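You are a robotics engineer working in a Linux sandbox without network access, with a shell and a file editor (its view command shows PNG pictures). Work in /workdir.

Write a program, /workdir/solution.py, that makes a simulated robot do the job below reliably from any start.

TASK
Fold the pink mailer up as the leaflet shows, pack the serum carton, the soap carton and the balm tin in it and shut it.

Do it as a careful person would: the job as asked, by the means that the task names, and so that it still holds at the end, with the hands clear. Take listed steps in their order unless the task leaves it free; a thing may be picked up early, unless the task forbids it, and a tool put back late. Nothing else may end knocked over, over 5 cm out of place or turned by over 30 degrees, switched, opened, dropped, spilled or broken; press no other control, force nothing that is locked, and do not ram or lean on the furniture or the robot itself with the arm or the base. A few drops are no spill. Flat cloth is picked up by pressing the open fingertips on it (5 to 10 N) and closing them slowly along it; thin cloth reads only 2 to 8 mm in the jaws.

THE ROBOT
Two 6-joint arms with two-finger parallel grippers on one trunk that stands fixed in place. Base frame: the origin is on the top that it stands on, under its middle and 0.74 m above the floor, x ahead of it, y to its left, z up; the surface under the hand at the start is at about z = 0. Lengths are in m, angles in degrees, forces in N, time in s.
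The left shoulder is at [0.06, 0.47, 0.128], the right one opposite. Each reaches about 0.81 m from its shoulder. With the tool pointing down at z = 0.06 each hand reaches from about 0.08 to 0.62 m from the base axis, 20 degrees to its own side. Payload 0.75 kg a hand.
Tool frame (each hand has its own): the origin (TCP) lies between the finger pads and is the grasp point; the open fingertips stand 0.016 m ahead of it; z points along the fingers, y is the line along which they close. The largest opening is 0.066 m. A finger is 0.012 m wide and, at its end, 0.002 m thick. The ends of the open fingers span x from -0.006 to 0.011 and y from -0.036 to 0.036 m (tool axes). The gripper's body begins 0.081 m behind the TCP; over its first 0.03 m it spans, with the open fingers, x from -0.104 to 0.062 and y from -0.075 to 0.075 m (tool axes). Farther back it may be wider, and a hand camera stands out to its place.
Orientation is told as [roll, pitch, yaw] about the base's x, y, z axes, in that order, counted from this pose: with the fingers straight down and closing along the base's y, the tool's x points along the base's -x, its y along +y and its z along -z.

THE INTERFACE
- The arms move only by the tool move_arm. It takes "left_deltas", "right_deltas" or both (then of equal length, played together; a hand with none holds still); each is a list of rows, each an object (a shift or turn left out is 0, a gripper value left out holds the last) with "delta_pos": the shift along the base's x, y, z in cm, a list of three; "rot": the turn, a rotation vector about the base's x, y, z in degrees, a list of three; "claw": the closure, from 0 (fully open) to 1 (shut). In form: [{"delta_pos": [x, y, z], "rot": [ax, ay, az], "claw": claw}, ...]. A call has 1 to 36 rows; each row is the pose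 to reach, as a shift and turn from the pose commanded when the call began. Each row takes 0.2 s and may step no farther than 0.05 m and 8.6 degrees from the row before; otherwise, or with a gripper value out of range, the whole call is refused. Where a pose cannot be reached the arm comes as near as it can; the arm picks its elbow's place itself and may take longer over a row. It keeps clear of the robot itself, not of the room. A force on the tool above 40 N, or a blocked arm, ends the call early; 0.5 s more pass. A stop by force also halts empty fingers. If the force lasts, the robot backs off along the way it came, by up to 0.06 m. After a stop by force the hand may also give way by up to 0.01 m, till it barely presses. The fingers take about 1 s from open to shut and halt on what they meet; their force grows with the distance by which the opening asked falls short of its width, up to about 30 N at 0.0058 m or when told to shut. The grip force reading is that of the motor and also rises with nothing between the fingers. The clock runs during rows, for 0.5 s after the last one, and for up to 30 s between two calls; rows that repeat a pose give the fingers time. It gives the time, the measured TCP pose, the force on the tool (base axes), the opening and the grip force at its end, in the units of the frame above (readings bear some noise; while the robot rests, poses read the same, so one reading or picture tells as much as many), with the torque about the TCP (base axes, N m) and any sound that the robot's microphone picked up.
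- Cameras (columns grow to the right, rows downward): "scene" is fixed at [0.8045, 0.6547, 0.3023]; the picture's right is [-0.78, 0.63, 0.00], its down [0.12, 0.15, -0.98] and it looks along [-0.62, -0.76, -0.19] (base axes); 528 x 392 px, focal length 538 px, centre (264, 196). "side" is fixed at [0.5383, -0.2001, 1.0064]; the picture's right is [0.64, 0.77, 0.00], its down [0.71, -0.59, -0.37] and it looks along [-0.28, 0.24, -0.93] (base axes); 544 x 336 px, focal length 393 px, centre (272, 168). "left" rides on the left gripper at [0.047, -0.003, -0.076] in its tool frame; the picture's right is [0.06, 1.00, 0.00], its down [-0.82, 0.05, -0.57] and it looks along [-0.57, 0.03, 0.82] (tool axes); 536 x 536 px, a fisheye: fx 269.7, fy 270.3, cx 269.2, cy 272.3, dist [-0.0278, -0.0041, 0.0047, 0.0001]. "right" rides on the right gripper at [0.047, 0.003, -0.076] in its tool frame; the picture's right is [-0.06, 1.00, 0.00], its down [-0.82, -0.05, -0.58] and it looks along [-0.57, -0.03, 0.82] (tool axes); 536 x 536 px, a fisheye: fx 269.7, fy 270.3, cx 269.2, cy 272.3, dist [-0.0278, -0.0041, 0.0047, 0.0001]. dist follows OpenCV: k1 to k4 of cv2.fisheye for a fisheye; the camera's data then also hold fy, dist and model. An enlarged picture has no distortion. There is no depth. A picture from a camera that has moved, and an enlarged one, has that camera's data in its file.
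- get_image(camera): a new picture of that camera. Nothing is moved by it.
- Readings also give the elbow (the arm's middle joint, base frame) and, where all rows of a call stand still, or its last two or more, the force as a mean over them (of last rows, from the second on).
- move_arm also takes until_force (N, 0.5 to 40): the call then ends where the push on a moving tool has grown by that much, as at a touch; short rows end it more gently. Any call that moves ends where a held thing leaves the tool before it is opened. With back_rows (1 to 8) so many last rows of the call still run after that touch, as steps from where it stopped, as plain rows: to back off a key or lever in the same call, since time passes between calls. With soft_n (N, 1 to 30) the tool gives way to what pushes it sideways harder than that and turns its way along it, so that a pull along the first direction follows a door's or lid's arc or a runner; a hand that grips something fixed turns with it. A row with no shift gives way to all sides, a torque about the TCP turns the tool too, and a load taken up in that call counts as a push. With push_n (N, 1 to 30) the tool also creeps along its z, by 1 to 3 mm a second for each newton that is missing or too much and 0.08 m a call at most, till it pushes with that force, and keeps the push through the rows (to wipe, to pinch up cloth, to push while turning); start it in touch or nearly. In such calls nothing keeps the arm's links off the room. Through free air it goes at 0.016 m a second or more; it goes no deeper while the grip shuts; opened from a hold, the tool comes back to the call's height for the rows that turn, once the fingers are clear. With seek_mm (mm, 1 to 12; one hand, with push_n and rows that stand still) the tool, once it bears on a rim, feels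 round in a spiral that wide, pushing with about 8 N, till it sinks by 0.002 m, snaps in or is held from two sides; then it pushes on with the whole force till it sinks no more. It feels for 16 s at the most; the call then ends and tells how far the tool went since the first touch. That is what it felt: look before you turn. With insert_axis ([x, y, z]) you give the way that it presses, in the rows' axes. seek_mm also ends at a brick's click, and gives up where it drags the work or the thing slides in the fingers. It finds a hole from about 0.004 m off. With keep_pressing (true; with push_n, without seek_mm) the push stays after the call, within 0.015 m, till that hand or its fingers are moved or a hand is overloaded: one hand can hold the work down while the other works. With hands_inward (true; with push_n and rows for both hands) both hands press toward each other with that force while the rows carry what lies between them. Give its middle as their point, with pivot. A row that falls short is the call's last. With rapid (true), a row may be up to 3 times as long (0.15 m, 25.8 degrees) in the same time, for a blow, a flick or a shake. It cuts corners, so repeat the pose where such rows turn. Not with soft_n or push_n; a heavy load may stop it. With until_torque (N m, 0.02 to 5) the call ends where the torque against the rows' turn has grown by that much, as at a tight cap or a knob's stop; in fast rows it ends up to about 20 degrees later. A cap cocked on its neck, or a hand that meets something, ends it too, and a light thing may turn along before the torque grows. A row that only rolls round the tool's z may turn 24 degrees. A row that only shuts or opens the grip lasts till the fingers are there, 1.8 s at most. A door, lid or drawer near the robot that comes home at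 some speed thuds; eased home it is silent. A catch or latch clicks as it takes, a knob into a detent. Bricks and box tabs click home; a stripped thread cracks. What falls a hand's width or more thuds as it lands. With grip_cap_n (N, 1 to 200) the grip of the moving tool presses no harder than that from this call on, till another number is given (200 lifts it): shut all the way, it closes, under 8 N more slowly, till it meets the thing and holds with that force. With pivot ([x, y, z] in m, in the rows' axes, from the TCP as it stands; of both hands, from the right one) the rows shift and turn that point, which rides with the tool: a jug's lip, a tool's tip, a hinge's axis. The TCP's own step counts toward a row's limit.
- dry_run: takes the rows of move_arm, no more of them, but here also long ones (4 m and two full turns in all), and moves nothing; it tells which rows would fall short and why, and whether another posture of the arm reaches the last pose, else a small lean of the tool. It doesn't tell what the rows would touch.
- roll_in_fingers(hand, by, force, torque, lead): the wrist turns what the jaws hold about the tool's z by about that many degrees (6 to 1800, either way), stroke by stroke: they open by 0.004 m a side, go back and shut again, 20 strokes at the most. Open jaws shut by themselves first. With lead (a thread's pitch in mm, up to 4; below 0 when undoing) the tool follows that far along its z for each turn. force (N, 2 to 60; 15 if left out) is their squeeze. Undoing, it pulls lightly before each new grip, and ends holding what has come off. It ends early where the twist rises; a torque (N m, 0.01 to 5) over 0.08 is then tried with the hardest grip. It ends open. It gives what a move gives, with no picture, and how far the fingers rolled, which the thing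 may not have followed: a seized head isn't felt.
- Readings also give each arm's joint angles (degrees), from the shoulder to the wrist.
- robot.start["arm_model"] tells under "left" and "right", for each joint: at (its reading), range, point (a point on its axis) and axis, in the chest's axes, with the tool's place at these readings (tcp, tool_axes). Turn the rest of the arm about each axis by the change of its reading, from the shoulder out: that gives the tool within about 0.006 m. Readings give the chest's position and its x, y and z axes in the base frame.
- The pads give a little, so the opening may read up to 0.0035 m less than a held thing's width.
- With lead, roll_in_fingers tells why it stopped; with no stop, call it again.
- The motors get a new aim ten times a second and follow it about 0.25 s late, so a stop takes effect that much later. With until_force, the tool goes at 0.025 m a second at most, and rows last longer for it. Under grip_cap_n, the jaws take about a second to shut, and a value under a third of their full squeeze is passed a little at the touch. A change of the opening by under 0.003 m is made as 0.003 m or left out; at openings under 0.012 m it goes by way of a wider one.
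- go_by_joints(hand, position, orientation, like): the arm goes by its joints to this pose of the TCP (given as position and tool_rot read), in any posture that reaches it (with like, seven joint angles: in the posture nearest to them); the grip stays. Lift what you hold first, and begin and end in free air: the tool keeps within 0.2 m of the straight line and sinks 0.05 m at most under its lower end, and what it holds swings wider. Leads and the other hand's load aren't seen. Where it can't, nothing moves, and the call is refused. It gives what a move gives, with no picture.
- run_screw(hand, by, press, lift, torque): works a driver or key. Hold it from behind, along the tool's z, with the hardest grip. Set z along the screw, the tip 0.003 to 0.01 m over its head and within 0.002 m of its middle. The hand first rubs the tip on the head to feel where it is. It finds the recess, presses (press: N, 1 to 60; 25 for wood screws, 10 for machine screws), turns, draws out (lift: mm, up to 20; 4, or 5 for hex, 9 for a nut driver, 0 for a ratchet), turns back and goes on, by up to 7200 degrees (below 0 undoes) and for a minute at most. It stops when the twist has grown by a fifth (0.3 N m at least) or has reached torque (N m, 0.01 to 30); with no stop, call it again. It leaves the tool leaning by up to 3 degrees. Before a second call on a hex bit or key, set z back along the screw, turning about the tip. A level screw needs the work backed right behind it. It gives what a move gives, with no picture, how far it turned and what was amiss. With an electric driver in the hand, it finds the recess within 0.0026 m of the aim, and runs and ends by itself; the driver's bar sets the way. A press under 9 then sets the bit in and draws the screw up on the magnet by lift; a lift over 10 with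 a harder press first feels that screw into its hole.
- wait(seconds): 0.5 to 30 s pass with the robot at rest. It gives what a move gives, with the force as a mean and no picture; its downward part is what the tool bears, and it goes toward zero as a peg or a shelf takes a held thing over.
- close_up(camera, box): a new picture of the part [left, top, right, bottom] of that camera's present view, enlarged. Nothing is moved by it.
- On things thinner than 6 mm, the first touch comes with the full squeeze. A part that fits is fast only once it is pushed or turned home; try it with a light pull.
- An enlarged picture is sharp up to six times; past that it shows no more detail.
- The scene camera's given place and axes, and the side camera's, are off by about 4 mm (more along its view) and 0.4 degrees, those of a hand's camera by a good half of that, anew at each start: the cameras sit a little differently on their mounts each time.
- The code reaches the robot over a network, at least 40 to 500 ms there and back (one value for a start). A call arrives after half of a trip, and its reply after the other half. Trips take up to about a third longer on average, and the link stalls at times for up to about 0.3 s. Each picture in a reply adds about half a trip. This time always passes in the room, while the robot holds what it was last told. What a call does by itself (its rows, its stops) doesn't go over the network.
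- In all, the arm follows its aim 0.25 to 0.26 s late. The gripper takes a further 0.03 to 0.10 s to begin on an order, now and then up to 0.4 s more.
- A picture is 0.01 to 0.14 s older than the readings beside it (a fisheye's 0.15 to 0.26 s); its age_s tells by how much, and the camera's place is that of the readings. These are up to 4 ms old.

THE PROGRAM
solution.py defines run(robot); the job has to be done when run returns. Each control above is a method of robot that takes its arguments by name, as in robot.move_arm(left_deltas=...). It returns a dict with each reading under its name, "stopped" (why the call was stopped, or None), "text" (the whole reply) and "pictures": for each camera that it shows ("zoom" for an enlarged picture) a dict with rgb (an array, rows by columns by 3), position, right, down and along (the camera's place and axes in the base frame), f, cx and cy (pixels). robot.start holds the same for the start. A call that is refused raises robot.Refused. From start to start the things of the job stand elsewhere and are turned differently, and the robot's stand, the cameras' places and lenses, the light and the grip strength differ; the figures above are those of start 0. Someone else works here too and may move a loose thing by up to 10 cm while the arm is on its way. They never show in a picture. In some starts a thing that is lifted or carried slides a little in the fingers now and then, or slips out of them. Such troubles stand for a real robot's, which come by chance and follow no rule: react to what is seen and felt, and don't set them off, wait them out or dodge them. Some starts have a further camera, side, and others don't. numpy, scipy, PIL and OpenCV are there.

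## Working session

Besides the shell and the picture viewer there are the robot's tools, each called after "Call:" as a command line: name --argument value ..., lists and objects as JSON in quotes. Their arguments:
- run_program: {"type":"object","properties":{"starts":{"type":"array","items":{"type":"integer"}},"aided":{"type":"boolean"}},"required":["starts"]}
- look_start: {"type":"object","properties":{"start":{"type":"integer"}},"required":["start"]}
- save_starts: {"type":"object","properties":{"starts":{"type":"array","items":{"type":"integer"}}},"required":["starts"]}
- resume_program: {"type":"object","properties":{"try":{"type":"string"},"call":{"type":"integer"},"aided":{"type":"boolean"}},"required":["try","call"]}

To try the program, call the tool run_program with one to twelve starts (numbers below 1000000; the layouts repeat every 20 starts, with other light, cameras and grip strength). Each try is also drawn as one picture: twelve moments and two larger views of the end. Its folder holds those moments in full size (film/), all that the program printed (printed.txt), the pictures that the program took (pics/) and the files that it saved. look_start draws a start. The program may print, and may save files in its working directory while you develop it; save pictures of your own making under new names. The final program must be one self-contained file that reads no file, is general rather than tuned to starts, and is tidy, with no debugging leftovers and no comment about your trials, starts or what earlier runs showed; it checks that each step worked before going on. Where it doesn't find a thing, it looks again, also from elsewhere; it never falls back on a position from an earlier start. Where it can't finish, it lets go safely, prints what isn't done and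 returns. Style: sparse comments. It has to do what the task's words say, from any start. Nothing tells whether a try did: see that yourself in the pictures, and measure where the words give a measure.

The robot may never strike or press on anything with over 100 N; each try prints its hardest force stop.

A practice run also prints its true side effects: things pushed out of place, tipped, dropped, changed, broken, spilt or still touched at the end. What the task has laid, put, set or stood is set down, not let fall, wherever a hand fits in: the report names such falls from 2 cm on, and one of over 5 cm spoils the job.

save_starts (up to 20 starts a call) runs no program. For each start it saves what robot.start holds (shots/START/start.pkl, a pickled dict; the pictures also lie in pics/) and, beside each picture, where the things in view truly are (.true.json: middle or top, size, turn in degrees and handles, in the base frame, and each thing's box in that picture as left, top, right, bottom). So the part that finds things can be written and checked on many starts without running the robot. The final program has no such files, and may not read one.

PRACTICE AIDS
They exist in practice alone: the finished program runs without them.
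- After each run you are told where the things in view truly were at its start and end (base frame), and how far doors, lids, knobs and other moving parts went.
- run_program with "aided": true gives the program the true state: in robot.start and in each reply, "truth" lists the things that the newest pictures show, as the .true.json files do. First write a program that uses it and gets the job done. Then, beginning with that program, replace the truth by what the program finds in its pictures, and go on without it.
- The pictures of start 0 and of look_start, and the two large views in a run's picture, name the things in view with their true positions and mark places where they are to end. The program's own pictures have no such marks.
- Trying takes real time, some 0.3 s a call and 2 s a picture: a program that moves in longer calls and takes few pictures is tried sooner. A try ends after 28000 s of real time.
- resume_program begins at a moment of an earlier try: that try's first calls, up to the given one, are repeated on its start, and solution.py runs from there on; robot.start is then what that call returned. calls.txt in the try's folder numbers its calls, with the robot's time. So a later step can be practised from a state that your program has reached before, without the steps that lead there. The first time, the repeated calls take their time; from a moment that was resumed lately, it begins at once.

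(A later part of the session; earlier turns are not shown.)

```bash
cd /workdir && ls && ls dev && wc -l dev/*.py && cat mk && cat mkfinal
```

```text
__pycache__
dev
mk
mkfinal
ortho.py
pics
runs
sheet.py
shots
solution.py
start0
tr
v
z
LIB
base.py
calib.py
devx.py
e2.py
e6.py
ev.py
h.py
handmodel.py
items.py
items_ev.py
job.py
kin.py
model.py
old
plan.py
rig.py
sim.py
story.py
tabs.py
tools.py
track.py
vision.py
    34 dev/base.py
    63 dev/calib.py
   103 dev/devx.py
    20 dev/e2.py
    15 dev/e6.py
    26 dev/ev.py
     2 dev/h.py
    26 dev/handmodel.py
   126 dev/items.py
    17 dev/items_ev.py
   341 dev/job.py
   102 dev/kin.py
    50 dev/model.py
   449 dev/plan.py
   178 dev/rig.py
    78 dev/sim.py
    21 dev/story.py
    11 dev/tabs.py
    53 dev/tools.py
   193 dev/track.py
   137 dev/vision.py
  2045 total
#!/bin/bash
# usage: mk 'dev_run args' ['run globs', step]
cd /workdir/dev; cat $(cat LIB) > ../solution.py
if [ -n "$2" ]; then python3 -c "
import base64,glob,pickle,sys
out=[]
for pat in '$2'.split():
    f=sorted(glob.glob('/workdir/runs/'+pat))[-1]; d=pickle.load(open(f+'/dev.pkl','rb')); S=d['marks']['$3']
    if 't' not in S: r=[e['reply'] for e in d['log'][:S['calls']-d['base']] if 'right_position' in e['reply']][-1]; S['t']=r['t']; S['p']=r['right_position']
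    out.append(S); print(f,'resume at call',S['calls'],file=sys.stderr)
print('import base64\nSTATES=pickle.loads(base64.b64decode(%r))'%base64.b64encode(pickle.dumps(out)))" >> ../solution.py; fi
echo "def run(robot): dev_run(robot,$1)" >> ../solution.py; python3 -m py_compile ../solution.py; date
#!/usr/bin/env python3
import re,sys
parts=[open('/workdir/dev/'+f).read() for f in open('/workdir/dev/LIB').read().split() if f!='devx.py']
doc='"""Folds the mailer, packs the three items in it and shuts it. Lengths are in mm, angles in degrees, forces in N."""\n'
text=doc+'\n\n\n'.join(p.strip('\n') for p in parts)+'\n'
text=''.join(l for l in text.splitlines(True) if not l.rstrip().endswith('# dev'))
open(sys.argv[1] if len(sys.argv)>1 else '/workdir/solution.py','w').write(re.sub(r'\n{4,}','\n\n\n',text))
```

```bash
cd /workdir && cat dev/job.py
```

```text
# ---------------------------------------------------------------- handling

FOLD_PLACE, PACK_PLACE = vec(279, -128, 4), vec(236, -14, 0)
BOX = {'front': 90, 'back': 90, **{(name, s): 90 for name in ('front ear', 'back ear', 'outer', 'top', 'inner') for s in (1, -1)}}


def other(h): return HANDS[h == 'left']
def along(z, x): return np.c_[x, np.cross(z, x), z]
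def inward(h, lean, spin=90): return ori(-90 * SIDE[h], lean, spin * SIDE[h])


def by_lower_tip(point, axes, width=OPEN, push=np.zeros(3)):
    """The pose that brings the lower of the two fingertips to this point."""
    return Pose(point + axes[:, 1] * np.sign(axes[2, 1]) * width / 2, axes, width, push)


def on_panel(pose, panel, **angles):
    """Carries a pose on the flat blank along with a panel of the erected box."""
    return pose.within(*frames({**BOX, **angles})[panel])


class Hands:
    """Moves given in the mailer's frame."""

    def __init__(self, rig, place):
        self.rig, self.place, self.angles, self.effort = rig, place, {}, 1.

    def world(self, paths): return {h: [to.within(*placed(self.place)) for to in path] for h, path in paths.items()}

    def local(self, pose):
        p, R = placed(self.place)
        return pose.within(-R.T @ p, R.T)

    def aim(self, h): return self.local(self.rig.arms[h].aim)
    def pose(self, h): return self.local(self.rig.pose(h))
    def go(self, step=25., turn=6., hold=0, lead=.9, **paths): self.rig.go(step, turn, hold, lead, **self.world(paths))
    def travel(self, hold=0, **paths): self.rig.travel(hold=hold, **self.world(paths))

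    def rise(self, h, z):
        now = self.aim(h)
        if now.at[2] < z - 1:
            self.go(**{h: [now.moved(4 * UP), now.moved(max(z - now.at[2], 4) * UP)]})

    def against(self, h, path, share=.7, **options):
        """Takes this hand along the path while the other, which holds the mailer, bears against its push."""
        holder = self.aim(other(h))
        bearing = [holder.but(push=holder.push * UP - share * to.push * [1, 1, 0]) for to in path]
        self.go(**options, **{h: path, other(h): bearing})

    def land(self, h, to, start=70):
        """Comes down on what lies at this pose, and learns the fingertips' height from the touch."""
        self.travel(**{h: [to.moved(start * UP)]})
        self.go(step=15, **{h: [to.moved(14 * UP), to.moved(7 * UP)]})
        self.rig.settle(h, tries=2)
        self.go(step=2.5, **{h: [to.moved(-UP), to.moved(-UP).but(push=-3 * UP)]})
        arm = self.rig.arms[h]
        arm.low = np.clip(arm.low + self.pose(h).at[2] - to.at[2], -6, 6)

    def pin(self, h, to, force, start):
        """Holds the mailer down with the fingertips."""
        self.land(h, to.moved((CARD + 5 * abs(to.axes[2, 0]) + 2 * abs(to.axes[2, 1])) * UP), start)
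        arm = self.rig.arms[h]
        arm.aim, arm.way, arm.trim = self.rig.pose(h).but(width=to.width), np.zeros(6), np.zeros(6)
        self.go(**{h: [self.aim(h).but(push=-force * UP)]})

    def drag(self, hands, to):
        """Slides the mailer, which these hands hold, to another place; it arrives as they ease off."""
        grips, paths = {h: self.aim(h) for h in hands}, {}
        for h, grip in grips.items():
            way = [grip.within(*placed(self.place + t * (to - self.place))) for t in (0, .02, .3, .6, .9, 1)]
            paths[h] = [b.but(push=grip.push + share * (1 - grip.push[2]) * unit(b.at - a.at + 1e-9))
                        for a, b, share in zip(way, way[1:], (.2, .35, .35, .35, .25))]
        self.rig.go(12, 3, **paths)
        self.place = to
        self.go(hold=1, **{h: [grip.but(push=share * grip.push) for share in (.6, .3, 0)] for h, grip in grips.items()})

    def lift(self, h, hinge, out, length, force, *angles):
        """Raises a flat panel by the friction of one fingertip on its edge, till the crease takes a set."""
        force *= self.effort
        axes, gap = ori(atan(-out[1], -out[0]), 8, -90 if out[1] < 0 else 90), 42
        def at(a, r, force=0., width=gap):
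            way = out * cos(a) + UP * sin(a)
            return by_lower_tip(hinge + r * way, axes, width, -force * way)
        beside = at(0, length + 3, width=gap + 12)
        self.land(h, beside, 80)
        for angle in angles:
            last = angle == angles[-1]
            self.go(step=1.4, **{h: [beside.moved(3 * UP), beside.moved(.2 * UP)]})
            self.go(hold=2, **{h: [self.aim(h).but(width=gap)]})
            self.against(h, [self.aim(h).but(push=-f * out - UP) for f in (force / 3, force * 2 / 3, force)])
            self.against(h, [at(a, length - 3, force) for a in np.r_[2:angle + 1:4]], lead=0, hold=0 if last else 12)
            self.against(h, [at(angle, length), at(angle - 4, length + 14)], step=6)
            if not last:
                self.go(step=8, **{h: [beside.moved(8 * out + 14 * UP), beside.moved(3 * UP)]})
                self.rig.settle(h, tries=2)

    def fold(self, h, hinge, out, length, axes, width, angle, force, wait=0):
        """Gets a fingertip under a raised panel and pushes it over."""
        def at(a, r, force=0.):
            normal = UP * cos(a) - out * sin(a)
            return by_lower_tip(hinge + r * (out * cos(a) + UP * sin(a)) + 1.5 * (UP - normal), axes, width, force * normal)
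        self.travel(**{h: [at(45, length + 45)]})
        self.go(step=15, **{h: [at(8, length + 18)]})
        self.against(h, [at(a, length - 13, force * np.clip(a / 25 - 1, 0, 1)) for a in np.linspace(10, angle, 19)], step=8, hold=3)
        if wait:
            self.rig.call('wait', seconds=wait)
        self.against(h, [at(a, length - 13) for a in np.linspace(angle, 75, 8)] + [at(70, length + 20)], step=10)

    # The ears

    def sweep_front_ear(self, h):
        """Pushes the ear round its upright hinge, low down, so that the wall stays where it is."""
        s = SIDE[h]
        def at(a, force=0.):
            way, normal = vec(-sin(a), s * cos(a), 0), vec(-cos(a), -s * sin(a), 0)
            axes = ori(-s * np.interp(a, [40, 120], [135, 90]), 38, 90 * s)
            return Pose(vec(60, 94.5 * s, 16) + 44 * way - 4 * normal, axes, 0, force * normal)
        self.travel(**{h: [at(-80).moved(70 * UP)]})
        self.go(step=12, **{h: [at(a, 2 * (a > -30)) for a in np.r_[-80:131:10]]})
        self.go(step=15, **{h: [at(a) for a in (110, 85, 60, 40)] + [at(40).moved(65 * UP)]})

    def crease_front_ear(self, h):
        """Brings the ear on round with one finger and pinches it against the wall."""
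        s = SIDE[h]
        axes, hinge = inward(h, 10 if s < 0 else 18, 0), vec(60, 94.5 * s, 40)
        def at(a): return Pose(hinge + 40 * vec(-sin(a), s * cos(a), 0) + [OPEN / 2, 0, 0], axes)
        self.travel(**{h: [at(25).moved(45 * UP)]})
        self.go(step=12, **{h: [at(a) for a in np.r_[25:131:15]]})
        self.go(step=5, hold=8, **{h: [Pose(hinge + [-2, -35 * s, 0], axes, 0)]})
        self.go(step=5, **{h: [at(135)]})
        self.go(step=12, **{h: [at(a) for a in (115, 95, 75)]})

    def on_back_ear(self, angle, width=0, press=0):
        up, out = vec(-cos(angle), 0, sin(angle)), vec(sin(angle), 0, cos(angle))
        axes = ori(180, np.interp(angle, [0, 20, 70, 93], [-64, -38, 6, 27]), 180)
        return Pose(vec(-59, -94.5, 1.5) + 9 * up + 44 * out, axes, width, -press * UP)

    def raise_back_wall(self, angle):
        """Swings the wall up by its ear, gripped so near the hinge that pressing down holds the mailer in place."""
        grip = self.on_back_ear(angle, 24)
        self.travel(right=[grip.moved(80 * UP), grip.moved(45 * UP)])
        self.go(step=12, right=[grip])
        self.rig.settle('right')
        self.go(hold=4, right=[grip.but(width=0)])
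        self.go(step=4, turn=4, hold=2,
                right=[self.on_back_ear(a, 0, np.interp(a, [70, 93], [12, 14])) for a in np.linspace(angle, 93, 16)])
        # The ears now stand on the floor and the wall leans in, where it would jam the side wall.
        height = self.pose('right').at[2] + 3.3
        for _ in range(6):
            short = height - self.pose('right').at[2]
            if short > .6:
                self.go(hold=1, right=[self.aim('right').moved(.8 * short * UP).but(push=self.aim('right').push)])

    def leave_back_ear(self):
        self.go(hold=2, right=[self.aim('right').but(push=0 * UP), self.aim('right').but(width=22, push=0 * UP)])
        self.go(right=[self.aim('right').moved(vec(15, 0, 75))])

    # The side walls

    def on_side(self, h, finger, outer, top, inner, r, lean, width, force):
        """The inward (finger = 1) or outward (-1) fingertip on the inner wall, r from its crease."""
        s = SIDE[h]
        def way(a): return vec(0, s * cos(a), sin(a))
        total = outer + top + inner
        tip = vec(8, 98 * s, 1.5) + 61.5 * way(outer) + 6 * way(outer + top) + r * way(total) + 1.5 * way(total - 90)
        return Pose(tip - finger * way(180 - lean) * width / 2, inward(h, lean), width, force * way(total + 90))

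    def along_side(self, h, finger, *stages, hold=0):
        stages, path = vec(*stages), []
        for a, b in zip(stages, stages[1:]):
            n = int(max(abs(b - a)[:3].max() / 7, abs(b - a)[3] / 8, abs(b - a)[6] / 4, 1))
            path += [self.on_side(h, finger, *(a + t * (b - a))) for t in np.linspace(0, 1, n + 1)[1:]]
        self.against(h, path, .8, step=12, hold=hold)

    def raise_side(self, h):
        """Gets a finger under the lifted inner wall and pushes it up, ever nearer its crease, until the outer wall stands."""
        start, up = (0, 0, 9, 66, 35, 40, 0), (90, 8, 28, 24, 35, OPEN)
        self.travel(**{h: [self.on_side(h, -1, *start).moved(60 * UP)]})
        self.go(step=15, **{h: [self.on_side(h, -1, *start)]})
        self.along_side(h, -1, start, (0, 0, 11, 42, 35, 40, 0), (0, 10, 25, 38, 35, 44, 2.5), (40, 8, 28, 26, 35, 58, 3), (*up, 3))
        self.along_side(h, -1, (*up, 0), (25, 5, 20, 30, 35, OPEN, 0))
        self.leave_raised(h)

    def leave_raised(self, h):
        self.go(**{h: [self.aim(h).moved(vec(0, 25 * SIDE[h], 35)), self.aim(h).moved(vec(0, 50 * SIDE[h], 70))]})

    def on_top(self, h, outer, top, lean, force=0., slant=0.):
        """The flat ends of the shut fingers across the edge between the wall's top and the inner wall."""
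        s = SIDE[h]
        def way(a): return vec(0, s * cos(a), sin(a))
        edge = vec(14, 98 * s, 1.5) + 61.5 * way(outer) + 6.5 * way(outer + top) + 1.5 * way(90 - lean)
        return Pose(edge, Ry(12) @ inward(h, lean, 180), 0, force * way(270 - lean - slant))

    def crease_top(self, h):
        """Irons the wall's narrow top over, which leaves the crease beyond it as it is."""
        def through(*stages, hold=0):
            rows = [a + t * (b - a) for a, b in zip(vec(*stages), vec(*stages[1:])) for t in np.linspace(0, 1, 10)[1:]]
            self.against(h, [self.on_top(h, *row) for row in rows], .8, step=12, hold=hold)
        start, up, over = (28, 0, 35, 0, 0), (90, 0, 50, 3, 20), (90, 95, -3, 22, 14)
        self.travel(**{h: [self.on_top(h, *start).moved(vec(0, 45 * SIDE[h], 80)), self.on_top(h, *start).moved(vec(0, 25 * SIDE[h], 10))]})
        self.go(step=10, **{h: [self.on_top(h, *start)]})
        self.rig.settle(h, tries=2)
        through(start, up)
        through(up, (90, 20, 50, 14, 4), (90, 65, 22, 20, 8))
        through((90, 65, 22, 20, 8), over, hold=10)
        through(over, (88, 58, 25, 3, 10), (30, 50, 35, 0, 0))
        self.leave_raised(h)

    def astride(self, h, width, z, down=0., v=95):
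        return Pose(vec(8, SIDE[h] * v, z), inward(h, 0), width, -down * UP)

    def roll_side(self, h):
        """One finger stands the outer wall up, the other rolls the inner wall down over the ears."""
        s = SIDE[h]
        def at(a, r=48, lean=48, width=50, force=3.):
            normal = vec(0, -s * sin(a), cos(a))
            tip = vec(8, s * (98 + r * cos(a)), 1.5 + r * sin(a)) - 1.5 * normal
            return by_lower_tip(tip, inward(h, lean), width, force * normal)
        def squeezing(width, z, down): return self.astride(h, width, z, down, 99.5 - max(width, 9) / 2)
        near = at(42, force=0).moved(vec(0, 55 * s, 0))
        self.travel(**{h: [near.moved(90 * UP), near]})
        self.go(step=10, **{h: [at(42, force=1)]})
        self.go(step=8, **{h: [at(a) for a in range(48, 91, 6)]})
        self.go(step=6, **{h: [at(90, 38, 35, 58, 2)]})
        self.along_side(h, 1, (90, 72, 20, 40, 35, 58, 3), (90, 92, 25, 40, 14, 48, 4), (90, 95, 40, 40, 0, 38, 4))
        self.go(step=4, hold=2, **{h: [squeezing(38, 15, 3)]})
        self.go(hold=3, **{h: [squeezing(w, 13, 5) for w in (34, 30, 26, 22, 18, 14, 10, 5, 0)]})

    def leave_side(self, h):
        """Bears down while the pinch eases, so that the slipping fingers draw the tabs into their slots."""
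        self.go(**{h: [self.astride(h, 0, 13, down) for down in (10, 15)]})
        for force in (15, 10, 6):
            self.rig.limit_grip(h, force)
        self.go(hold=1, **{h: [self.astride(h, 16, 13, 8), self.astride(h, 24, 13)]})
        self.rig.limit_grip(h)
        self.go(**{h: [self.astride(h, 24, 85)]})

    def seat_side(self, h, s):
        """Presses on the inner edge of the wall's top, which drives the tabs home."""
        def at(z, force=0.): return Pose(vec(14, 91 * s, z), Ry(12) @ inward(h, -8 * s * SIDE[h], 180), 0, -force * UP)
        self.travel(**{h: [at(125), at(90)]})
        self.go(step=5, **{h: [at(72)]})
        self.rig.settle(h)
        self.go(step=3, hold=2, **{h: [at(65, f) for f in (0, 5, 10, 15, 20)]})
        self.go(**{h: [at(66), at(90)]})

    def take_side(self, h):
        self.travel(**{h: [self.astride(h, 26, 85)]})
        self.go(step=12, **{h: [self.astride(h, 26, 30)]})
        self.rig.settle(h)
        self.go(hold=4, **{h: [self.astride(h, 0, 30)]})
        self.go(**{h: [self.astride(h, 0, 30, 6)]})

    def let_side_go(self, h):
        self.go(hold=3, **{h: [self.aim(h).but(push=0 * UP), self.aim(h).but(width=24, push=0 * UP)]})
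        self.rise(h, 90)

    def clear_wall(self, u):
        """Sinks the fingers astride the left wall and spreads them, which pushes away what lies against it."""
        def at(width, z): return self.astride('left', width, z).moved(vec(np.clip(u - 8, 0, 18), 0, 0))
        self.rise('left', 100)
        self.travel(left=[at(26, 110), at(26, 75)])
        self.rig.settle('left')
        self.go(step=5, hold=3, left=[at(26, 55), at(11, 50), at(11, 14), at(54, 14)])
        self.go(step=15, left=[at(44, 100)])

    # The lid

    def on_tuck(self, h, angle, width=0, down=0., back=0.):
        s = SIDE[h]
        axes = along(vec(cos(35), -s * sin(35), 0), vec(sin(35), s * cos(35), 0))
        return on_panel(Pose(vec(-250, 10 * s, 1.5) - back * axes[:, 2], axes, width), 'tuck', tuck=angle).but(push=-down * UP)

    def take_tuck(self, h, angle):
        self.travel(**{h: [self.on_tuck(h, angle, 40, back=130), self.on_tuck(h, angle, 40, back=70)]})
        self.go(step=15, **{h: [self.on_tuck(h, angle, 40)]})
        self.rig.settle(h)
        self.go(hold=5, **{h: [self.on_tuck(h, angle)]})

    def crease_tuck(self, h):
        self.go(hold=2, **{h: [self.on_tuck(h, a, 0, 8) for a in range(0, 106, 5)]})
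        self.go(**{h: [self.on_tuck(h, a, 0, 8) for a in range(100, 54, -5)]})

    def leave_tuck(self, h, angle):
        self.go(hold=2, **{h: [self.on_tuck(h, angle), self.on_tuck(h, angle, 24)]})
        self.go(**{h: [self.on_tuck(h, angle, 24, back=110)]})

    def on_wing(self, h, angle, force=0.):
        s, width = SIDE[h], 12 + 40 * max(sin(angle), 0)
        at = vec(40 * sin(angle) - 59.5 - width / 2, s * (89 + 40 * cos(angle)), 119)
        return Pose(at, ori(-87 * s, 68), width, force * vec(max(cos(angle), 0), -s * sin(angle), 0))

    def pinch_wing(self, h):
        """Brings the wing round with one finger and pinches it against the lid."""
        start = self.on_wing(h, -45)
        self.travel(**{h: [start.moved(vec(30, 95 * SIDE[h], 50)), start.moved(vec(0, 45 * SIDE[h], 5)), start]})
        self.rig.settle(h, tries=2)
        self.against(h, [self.on_wing(h, a, np.interp(a, [-10, 15], [0, 2.5])) for a in range(-41, 156, 7)], step=8)
        self.against(h, [self.on_wing(h, 180).moved(vec(8, 0, 0)).but(width=0)], hold=5)

    def leave_wing(self, h):
        path = [self.on_wing(h, a) for a in range(165, 74, -10)]
        self.go(step=8, **{h: path + [path[-1].moved(vec(0, 60 * SIDE[h], 25))]})

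    def shut_lid(self):
        """One finger bends the tuck under and the other brings the lid down, with the left hand behind the box."""
        def spot(panel, u, tuck, lid, force, off=0.):
            return on_panel(Pose(vec(u, 15, -off), DOWN, 0, force * UP), panel, tuck=tuck, lid=lid)

        def held(tip, finger, slope, width, push):
            return Pose(tip - finger * width / 2 * vec(cos(slope), 0, -sin(slope)), Ry(slope) @ ori(90, 15), width, push)

        def bending(tuck, off=0.):
            front = spot('tuck', -263, tuck, 0, np.interp(tuck, [55, 105], [0, 5]), off)
            return held(front.at, 1, np.interp(tuck, [60, 107], [-5, -22]), np.interp(tuck, [60, 107], [46, 35]), front.push)

        def corner(lid):
            front = spot('tuck', -263, 107, lid, 5)
            rear = spot('lid', np.interp(lid, [0, 50], [-216, -203]), 107, lid, min(lid / 10, 3))
            way = front.at - rear.at
            return held(front.at, 1, atan(-way[2], way[0]), np.linalg.norm(way), front.push + rear.push)

        def pressing(lid, slope, width, force, off=0.):
            rear = spot('lid', -203, 90, lid, force, off)
            return held(rear.at, -1, slope, width, rear.push)

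        def both(path, hold=0):
            self.go(step=6, hold=hold, right=path, left=[stop.but(push=vec(max(.2 * to.push[2] - to.push[0], 0), 0, 0)) for to in path])

        stop = Pose(vec(-63, 32, 45), ori(-47 - np.clip(self.place[2], -8, 8), 72), 0)
        self.travel(left=[stop.moved(vec(-30, 160, 80)), stop.moved(vec(-20, 40, 15)), stop.moved(vec(-6, 0, 0))],
                    right=[bending(40, 25).moved(vec(0, -150, 40)), bending(40, 25), bending(40, 4)])
        self.rig.settle(*HANDS)
        both([bending(t) for t in range(44, 108, 7)])
        both([corner(a) for a in range(2, 69, 3)])
        both([pressing(68, 24, 48, 4), pressing(69, 20, OPEN, 4)], 1)
        both([pressing(a, np.interp(a, [70, 85], [18, 0]), OPEN, 5) for a in range(71, 91, 2)] + [pressing(90, 0, OPEN, 9)], 10)
        both([pressing(90, 0, OPEN, 0), pressing(90, 0, OPEN, 0, 20)])
        self.go(left=[stop.moved(vec(-20, 40, 10)), stop.moved(vec(-45, 140, 60))])
```

```bash
cd /workdir && cat dev/plan.py
```

```text
# ---------------------------------------------------------------- the job

AHEAD = vec(1, 0, 0)
FOOT = 47.   # the radius of the trunk's foot
RIM_HALF = vec(60, 94.5)


def lookout(h, u, z=160): return Pose(vec(u, 165 * SIDE[h], z), inward(h, 18))


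class Job(Hands):
    def __init__(self, rig, place):
        super().__init__(rig, place)
        self.holding = None

    def loose(self):
        """A raised back wall that no side wall holds springs back, and the lid's weight then tips the floor up."""
        return ('floor', 'back', 'lid') if self.angles.get('back', 0) > 10 and not self.closed(1) else ()

    def measure(self, h, *names):
        """Takes the mailer's place and the named angles from this hand's picture and the scene camera's, if they show it."""
        before = Shape(self.place, self.angles)
        centre = vec(*self.place[:2], 85 if self.angles.get('back', 0) > 60 else 40)
        view = self.rig.look(h)
        shape = follow(before, [view, self.rig.zoom(centre, 155)], names)
        if shape.fit < .72:
            views = [view, self.rig.zoom(centre, 280)]
            moved = follow(before, views, names, 112, 32, 8)
            shape = moved if moved.fit > shape.fit + .05 else shape
            if self.loose():
                more = tuple(dict.fromkeys(self.loose() + names))
                swung = follow(before, views, more)
                shape, names = (swung, more) if swung.fit > shape.fit + .1 else (shape, names)
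        self.shape = shape  # dev
        if shape.fit > .55:
            self.place = shape.place
            for name in names:
                self.angles.update({part: shape.angles[part] for part in guesses(name)[0]})
        return shape.fit > .55

    def see(self, h, *names):
        """Looks at the mailer from this hand's side; where that fails, from other places."""
        self.rise(h, 135)
        spot = lookout(h, -25 if any(name[0] == 'back ear' for name in names) else 25)
        if np.linalg.norm(self.aim(h).at - spot.at) > (12 if names else 60):
            self.travel(hold=2, **{h: [spot]})
        if self.measure(h, *names):
            return
        for u, z in ((40, 215), (-10, 190)):
            self.travel(hold=2, **{h: [lookout(h, u, z)]})
            if self.measure(h, *names):
                return
        raise Stuck('the mailer cannot be made out')

    def make_room(self, h):
        self.rise(h, 135)
        self.rig.travel(**{h: [Pose(vec(300, 220 * SIDE[h] - 80, 190), inward(h, 10))]})

    def bend(self, crease):
        """How far a crease stands bent; for a side wall, its three together."""
        return sum(self.angles.get(name, 0) for name in (side_wall(crease[1], 0, 0, 0) if crease[0] == 'outer' else [crease]))

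    def closed(self, s): return self.angles.get(('outer', s), 0) > 80

    def square(self, slack=(7, 7, 2.5)):
        """Slides the mailer to where both hands reach all of it and the trunk's foot is not over it."""
        for _ in range(3):
            (p, R), flat = placed(self.place), self.bend(('outer', 1)) < 12
            free = np.linalg.norm(p + RIM @ R.T, axis=1).min() > FOOT or self.angles.get('back', 0) > 10
            if free and (abs(self.place - FOLD_PLACE) * [1, 1, flat] < slack).all():
                return
            self.release()
            for h in HANDS:
                self.rise(h, 135)
            if flat:
                for h in HANDS:
                    self.pin(h, Pose(vec(30, 132 * SIDE[h], 0), inward(h, 14), 0), 6, 90)
                self.drag(HANDS, FOLD_PLACE)
                self.rise('left', 135)
            else:
                self.pin('right', Pose(vec(-10, -39, 0), inward('right', 10, 180), 0), 6, 135)
                self.drag(['right'], np.r_[FOLD_PLACE[:2], self.place[2]])
            self.see('right')

    def hold(self, h, u, v, axes):
        if self.holding != (h, u, v):
            near = self.aim(h).at[2] < 30
            self.rise(h, 22)
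            self.pin(h, Pose(vec(u, v, 0), axes, 0), 24, 18 if near else 130)
            self.holding = h, u, v
            self.see(other(h))
            if np.linalg.norm(self.pose(h).at[:2] - [u, v]) > 14:
                raise Stuck('the mailer has moved under the fingers')

    def hold_behind_front(self): self.hold('left', -18, -22, ori(-35, 38, 90))

    def lift_front(self):
        """The first, small lift leaves a gap under the edge, so that the finger gets under it for the second."""
        self.hold_behind_front()
        self.lift('right', vec(59, -28, 0), AHEAD, 61.3, 11, 34, 58)
        self.angles['front'] = 25
        self.see('right', 'front')

    def fold_front(self):
        self.hold_behind_front()
        self.fold('right', vec(59, -22, 0), AHEAD, 61.3, ori(150, 45, 90), 0, 166, 9, 10)
        self.angles.update({'front': 96, ('front ear', 1): -45, ('front ear', -1): -45})
        self.see('right', 'front')

    def hold_beside(self, h, u):
        self.hold(other(h), u, *((45, ori(-65, 35, 90)) if h == 'right' else (-39, inward('right', 10, 180))))

    def lift_back_ear(self, h):
        self.hold_beside(h, -84)
        self.lift(h, vec(-84, 94.5 * SIDE[h], 0), vec(0, SIDE[h], 0), 55.8, 7, 62)
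        self.angles['back ear', SIDE[h]] = 25
        self.see(h, ('back ear', SIDE[h]))

    def fold_back_ear(self, h):
        self.hold_beside(h, -84)
        self.fold(h, vec(-84, 94.5 * SIDE[h], 0), vec(0, SIDE[h], 0), 55.8, inward(h, 32), 46, 173, 2)
        self.angles['back ear', SIDE[h]] = 92
        self.see(h, ('back ear', SIDE[h]))

    def fold_front_ear(self, h):
        self.hold_for_side(h)
        self.sweep_front_ear(h)
        self.crease_front_ear(h)
        self.angles.update({('front ear', SIDE[h]): 94, 'front': 88})
        self.see(h, 'front', ('front ear', SIDE[h]))

    def hold_for_side(self, h):
        if h == 'left':
            self.hold_beside(h, -24)
        else:
            self.hold_box()

    def hold_box(self):
        if self.holding != 'wall':
            self.take_side('left')
            self.holding = 'wall'
            self.gripping('left', 5, 14, 'the side wall')
            self.see('right')

    def lift_side(self, h):
        s = SIDE[h]
        self.hold_for_side(h)
        self.lift(h, vec(0, 162.5 * s, 0), vec(0, s, 0), 62.7, 9, 70)
        self.angles.update(side_wall(s, 0, 0, 23))
        self.see(h, ('outer', s))

    def crease_side(self, h):
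        s = SIDE[h]
        self.hold_for_side(h)
        self.raise_side(h)
        self.crease_top(h)
        self.angles.update(side_wall(s, 41, 54, 26))
        self.see(h, ('outer', s))

    def hold_back_wall(self):
        if self.holding != 'back ear':
            self.holding = None
            self.see('right', *self.loose())
            self.raise_back_wall(self.angles.get('back', 0))
            self.holding = 'back ear'
            self.angles.update(back=90, floor=0)
        self.gripping('right', .6, 6, 'the back ear')
        self.see('left', 'back')
        if self.angles['back'] < 70:
            raise Stuck('the back wall does not stand')
        self.angles['back'] = 90

    def release(self):
        if self.holding == 'back ear':
            self.leave_back_ear()
            if not self.closed(1):
                self.angles['back'] = .55 * self.angles['back'] - 5
        elif self.holding == 'wall':
            self.let_side_go('left')
        elif self.holding in (('tuck', 'left'), ('tuck', 'right')):
            self.leave_tuck(self.holding[1], self.angles.get('tuck', 0))
        elif self.holding == 'item' and self.rig.width('left') > 15:
            self.put_back()
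        self.holding, self.rig.carrying = None, False

    def close_side(self, h):
        s = SIDE[h]
        self.hold_back_wall() if h == 'left' else self.hold_box()
        self.rig.heard = 0
        self.roll_side(h)
        self.leave_side(h)
        self.angles.update(side_wall(s, 90, 85, 95))
        self.see(h, ('outer', s))
        if not self.closed(s):
            self.crease_top(h)

    def lock_side(self, h):
        """Each of the wall's two tabs clicks as it goes home; if they do not, the wall is rolled over again."""
        s = SIDE[h]
        for _ in range(3):
            if self.closed(s):
                if h == 'left':
                    self.make_room('left')
                    self.release()
                    self.see('right')
                self.seat_side('right', s)
                self.see('right', ('outer', s))
                if self.closed(s) and self.rig.heard >= 2:
                    return
            self.close_side(h)
        raise Stuck('the tabs do not go home')

    def bring_box(self):
        for _ in range(3):
            if (abs(self.place - PACK_PLACE) < [16, 14, 9]).all():
                return
            self.hold_box()
            self.make_room('right')
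            self.drag(['left'], PACK_PLACE)
            self.release()
            self.see('left')
        raise Stuck('the box is not where it is to be packed')

    def firm_side(self):
        """Till the second side wall stood, the sagging back wall's ear has kept the first one from going right down."""
        self.bring_box()
        self.seat_side('left', 1)
        self.see('left', ('outer', 1))

    def gripping(self, h, least, most, what):
        if not least < self.rig.width(h) < most:
            raise Stuck('%s is not between the fingers' % what)

    def spot(self, item): return spotted(item, self.rig.look('left'))

    def find(self, item):
        for x, y, yaw in ((265, 215, 80), (330, 130, 40), (300, 320, 70), (275, 10, 0), (360, 40, 20), (230, 250, 90)):
            self.rise('left', 135)
            self.rig.travel(hold=2, left=[Pose(vec(x, y, 150), Rz(yaw) @ ori(180, 8, 180))])
            found = self.spot(item)
            if found:
                return found
        raise Stuck('the %s is nowhere to be seen' % item.name)

    def rate_in_box(self, item):
        p, R = placed(self.place)
        return Finder(item, self.rig.look('left')).climb(p + R @ [*item.spot, CARD], R, (1, 1, 0, 0, 0, 1))[0]

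    def grip_for(self, item, p, R):
        """The item as it is to be held, and the pose for that. In the box or close by, the hand keeps off its walls and lid."""
        u, v, _ = self.local(Pose(p, R)).at
        near = (abs(vec(u, v)) < RIM_HALF + 65).all()
        if item.round and near and u < 12:
            item = item._replace(lean=19, spot=(2, 46))
        yaw = np.interp(p[1], [130, 190], [0, 70]) if item.round else (atan(R[1, 0], R[0, 0]) + 62) % 180 - 62
        grip = self.local(item.grip.within(p, Rz(min(yaw, 104))))
        if near:
            tilt = np.interp(abs(v), [20, 45, 94, 95], [0, 8, 8, -8]) * np.sign(v)
            grip = Pose(grip.at + 2 * UP, Rx(tilt) @ grip.axes, item.size[1] + 11)
        return item, grip.within(*placed(self.place))

    def cramped(self, take):
        """Whether a wall of the box is in the way of the fingers."""
        grip = self.local(take)
        beyond, reach = abs(grip.at[:2]) - RIM_HALF, abs(grip.axes[:2, :2]) @ [20, grip.width / 2 + 17]
        return (beyond < reach).all() and not (beyond < -reach).all()

    def reach_for(self, item):
        """Brings the open fingers over the item till it is seen to lie right under them; gives the item as it lies and the pose
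        to grip it at. There is no pose where it has fallen into the box out of the fingers' reach."""
        found, sweeps = self.find(item), 0
        for _ in range(10):
            (way, take), aim = self.grip_for(*found), self.rig.arms['left'].aim
            off, blocked = np.linalg.norm((aim.at - take.at)[:2]), self.cramped(take)
            if off > 15 or aim.at[2] > 140:
                self.rise('left', 100)
                self.rig.travel(left=[take.moved(95 * UP)] + [take.moved(38 * UP)] * (not blocked))
            elif blocked:
                u, v = self.local(take).at[:2]
                if (abs(vec(u, v)) < RIM_HALF).all() and (v < 30 or sweeps == 2):
                    return way, None
                if sweeps == 2:
                    break
                self.clear_wall(u)
                self.see('left')
                found, sweeps = self.find(item), sweeps + 1
                continue
            elif off > 7 or aim.at[2] > 70:
                self.rig.travel(left=[take.moved(38 * UP)])
            else:
                return way, take
            self.rig.settle('left', tries=1)
            found = self.spot(item) or self.find(item)
        raise Stuck('the %s cannot be got at' % item.name)

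    def slide_of(self, item):
        """How far the held item has slid along its length and its height."""
        hand, grip = self.rig.pose('left'), item.grip
        R = hand.axes @ grip.axes.T
        p = hand.at - R @ grip.at
        rating, now, _ = Finder(item, self.rig.look('left')).climb(p, R, (1, 0, 1, 0, 1, 0))
        slide = R.T @ (now - p) * (rating > .5)
        return np.clip(slide - np.clip(slide, -2, 2), -14, 14)

    def put_back(self):
        rig, held = self.rig, self.taken.but(width=0)
        if np.linalg.norm((rig.pose('left').at - held.at)[:2]) > 15:
            self.rise('left', 100)
            rig.travel(left=[held.moved(90 * UP)])
        rig.go(step=10, left=[held])
        rig.go(hold=3, left=[self.taken])
        self.rise('left', 100)

    def pack(self, item):
        self.bring_box()
        self.make_room('right')
        item, take = self.reach_for(item)
        if not take:
            return self.see('left')
        rig, wide, self.taken = self.rig, item.size[1], take
        rig.go(step=10, left=[take.moved((item.size[2] - 3) * UP)])
        rig.settle('left')
        rig.go(step=10, left=[take])
        rig.go(hold=5, left=[take.but(width=0)])
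        self.holding, rig.carrying = 'item', True
        self.gripping('left', wide - 5, wide + 3, 'the ' + item.name)
        held = item.grip.but(width=0)
        put = held.within(vec(*item.spot, CARD + wide / 2 * abs(sin(item.tilt))), Rx(item.tilt))
        rig.go(step=15, left=[take.moved(80 * UP).but(width=0)])
        gate = [held.moved(vec(35, 175, 95)), held.moved(vec(item.spot[0] + 5, 140, 90))] * int(self.aim('left').at[1] > 150)
        self.travel(left=gate + [put.moved(vec(5, 10, 85))])
        if not self.measure('left'):
            raise Stuck('the box cannot be made out')
        put = put.moved(-self.slide_of(item))
        self.gripping('left', wide - 5, wide + 3, 'the ' + item.name)
        self.go(step=15, left=[put.moved(70 * UP), put.moved(30 * UP)])
        rig.settle('left')
        self.go(step=6, left=[put.moved(-UP)])
        self.holding, rig.carrying = None, False
        self.go(hold=3, left=[put.but(width=wide + 5)])
        self.go(step=15, hold=1, left=[put.moved(by).but(width=wide + 5) for by in (60 * UP, vec(15, 15, 95))])
        if self.rate_in_box(item) < .4:
            raise Stuck('the %s is not in the box' % item.name)
        self.see('left')

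    def hold_tuck(self, h):
        if self.holding != ('tuck', h):
            self.take_tuck(h, self.angles.get('tuck', 0))
            self.holding = 'tuck', h
            self.gripping(h, .6, 6, 'the tuck flap')
            self.go(**{h: [self.aim(h).but(push=-8 * UP)]})

    def fold_tuck(self):
        self.bring_box()
        self.hold_tuck('left')
        self.crease_tuck('left')
        self.angles['tuck'] = 55
        self.see('right', 'tuck')

    def fold_wing(self, h):
        self.hold_tuck(other(h))
        if h == 'left':
            self.see(h)
        self.pinch_wing(h)
        self.leave_wing(h)
        self.angles['wing', SIDE[h]] = 96
        self.see(h, ('wing', SIDE[h]))
        self.release()
        self.see(other(h))

    def shut(self):
        self.shut_lid()
        self.angles['lid'] = 90
        self.see('right', 'lid')

    def stages(self):
        """In the leaflet's order: the action, its argument, and the crease that has to stand at so many degrees after it."""
        yield self.square, None, None, 0
        yield self.lift_front, None, 'front', 13
        yield self.fold_front, None, 'front', 84
        for h in ('right', 'left'):
            yield self.lift_back_ear, h, ('back ear', SIDE[h]), 14
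            yield self.fold_back_ear, h, ('back ear', SIDE[h]), 82
        for h in HANDS:
            yield self.fold_front_ear, h, ('front ear', SIDE[h]), 80
            yield self.lift_side, h, ('outer', SIDE[h]), 14
            yield self.crease_side, h, ('outer', SIDE[h]), 92
            yield self.close_side, h, ('outer', SIDE[h]), 250
            yield self.lock_side, h, None, 0
        yield self.firm_side, None, None, 0
        for item in ITEMS:
            yield self.pack, item, None, 0
        yield self.fold_tuck, None, 'tuck', 28
        for h in ('right', 'left'):
            yield self.fold_wing, h, ('wing', SIDE[h]), 84
        yield self.shut, None, 'lid', 82

    def let_go(self):
        """Opens both hands and draws them back the way their fingers point."""
        self.release()
        for h in HANDS:
            self.rig.limit_grip(h)
            now = self.pose(h)
            if now.at[2] < 150:
                now = now.but(width=min(now.width + 16, OPEN))
                back = now.moved(-70 * now.axes[:, 2])
                self.go(hold=3, **{h: [now]})
                self.go(step=15, **{h: [back, back.moved(max(140 - back.at[2], 0) * UP)]})

    def do(self, action, argument, crease, least):
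        """Tries a step till it is seen to have worked."""
        why = None
        for self.effort in (1, 1.1, .9, 1.2, 1, 1.3, .85, 1.1):
            try:
                if why:
                    print('Starting a step anew, as', why)
                    self.let_go()
                    self.see('right', *[crease] * bool(crease))
                    if crease and self.bend(crease) >= least:
                        return
                why = None
                if not self.closed(1):
                    self.square((18, 18, 7))
                action(*[argument] * bool(argument))
                if not crease or self.bend(crease) >= least:
                    return
            except Stuck as trouble:
                why = str(trouble)
        raise Stuck(why or 'the card did not keep its fold')


def run(robot):
    rig, job, todo = Rig(robot), None, ['folding, packing and shutting the mailer']
    try:
        job = Job(rig, calibrate(rig))
        job.see('right')
        stages = list(job.stages())
        todo = [' '.join(filter(None, (action.__name__.replace('_', ' '), getattr(what, 'name', what)))) for action, what, *_ in stages]
        for stage in stages:
            job.do(*stage)
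            todo.pop(0)
        print('The mailer is folded, packed and shut.')
    except Stuck as trouble:
        print('Stopped, as %s. Not done: %s.' % (trouble, ', '.join(todo)))
        if job:
            with contextlib.suppress(Stuck):
                job.let_go()
```

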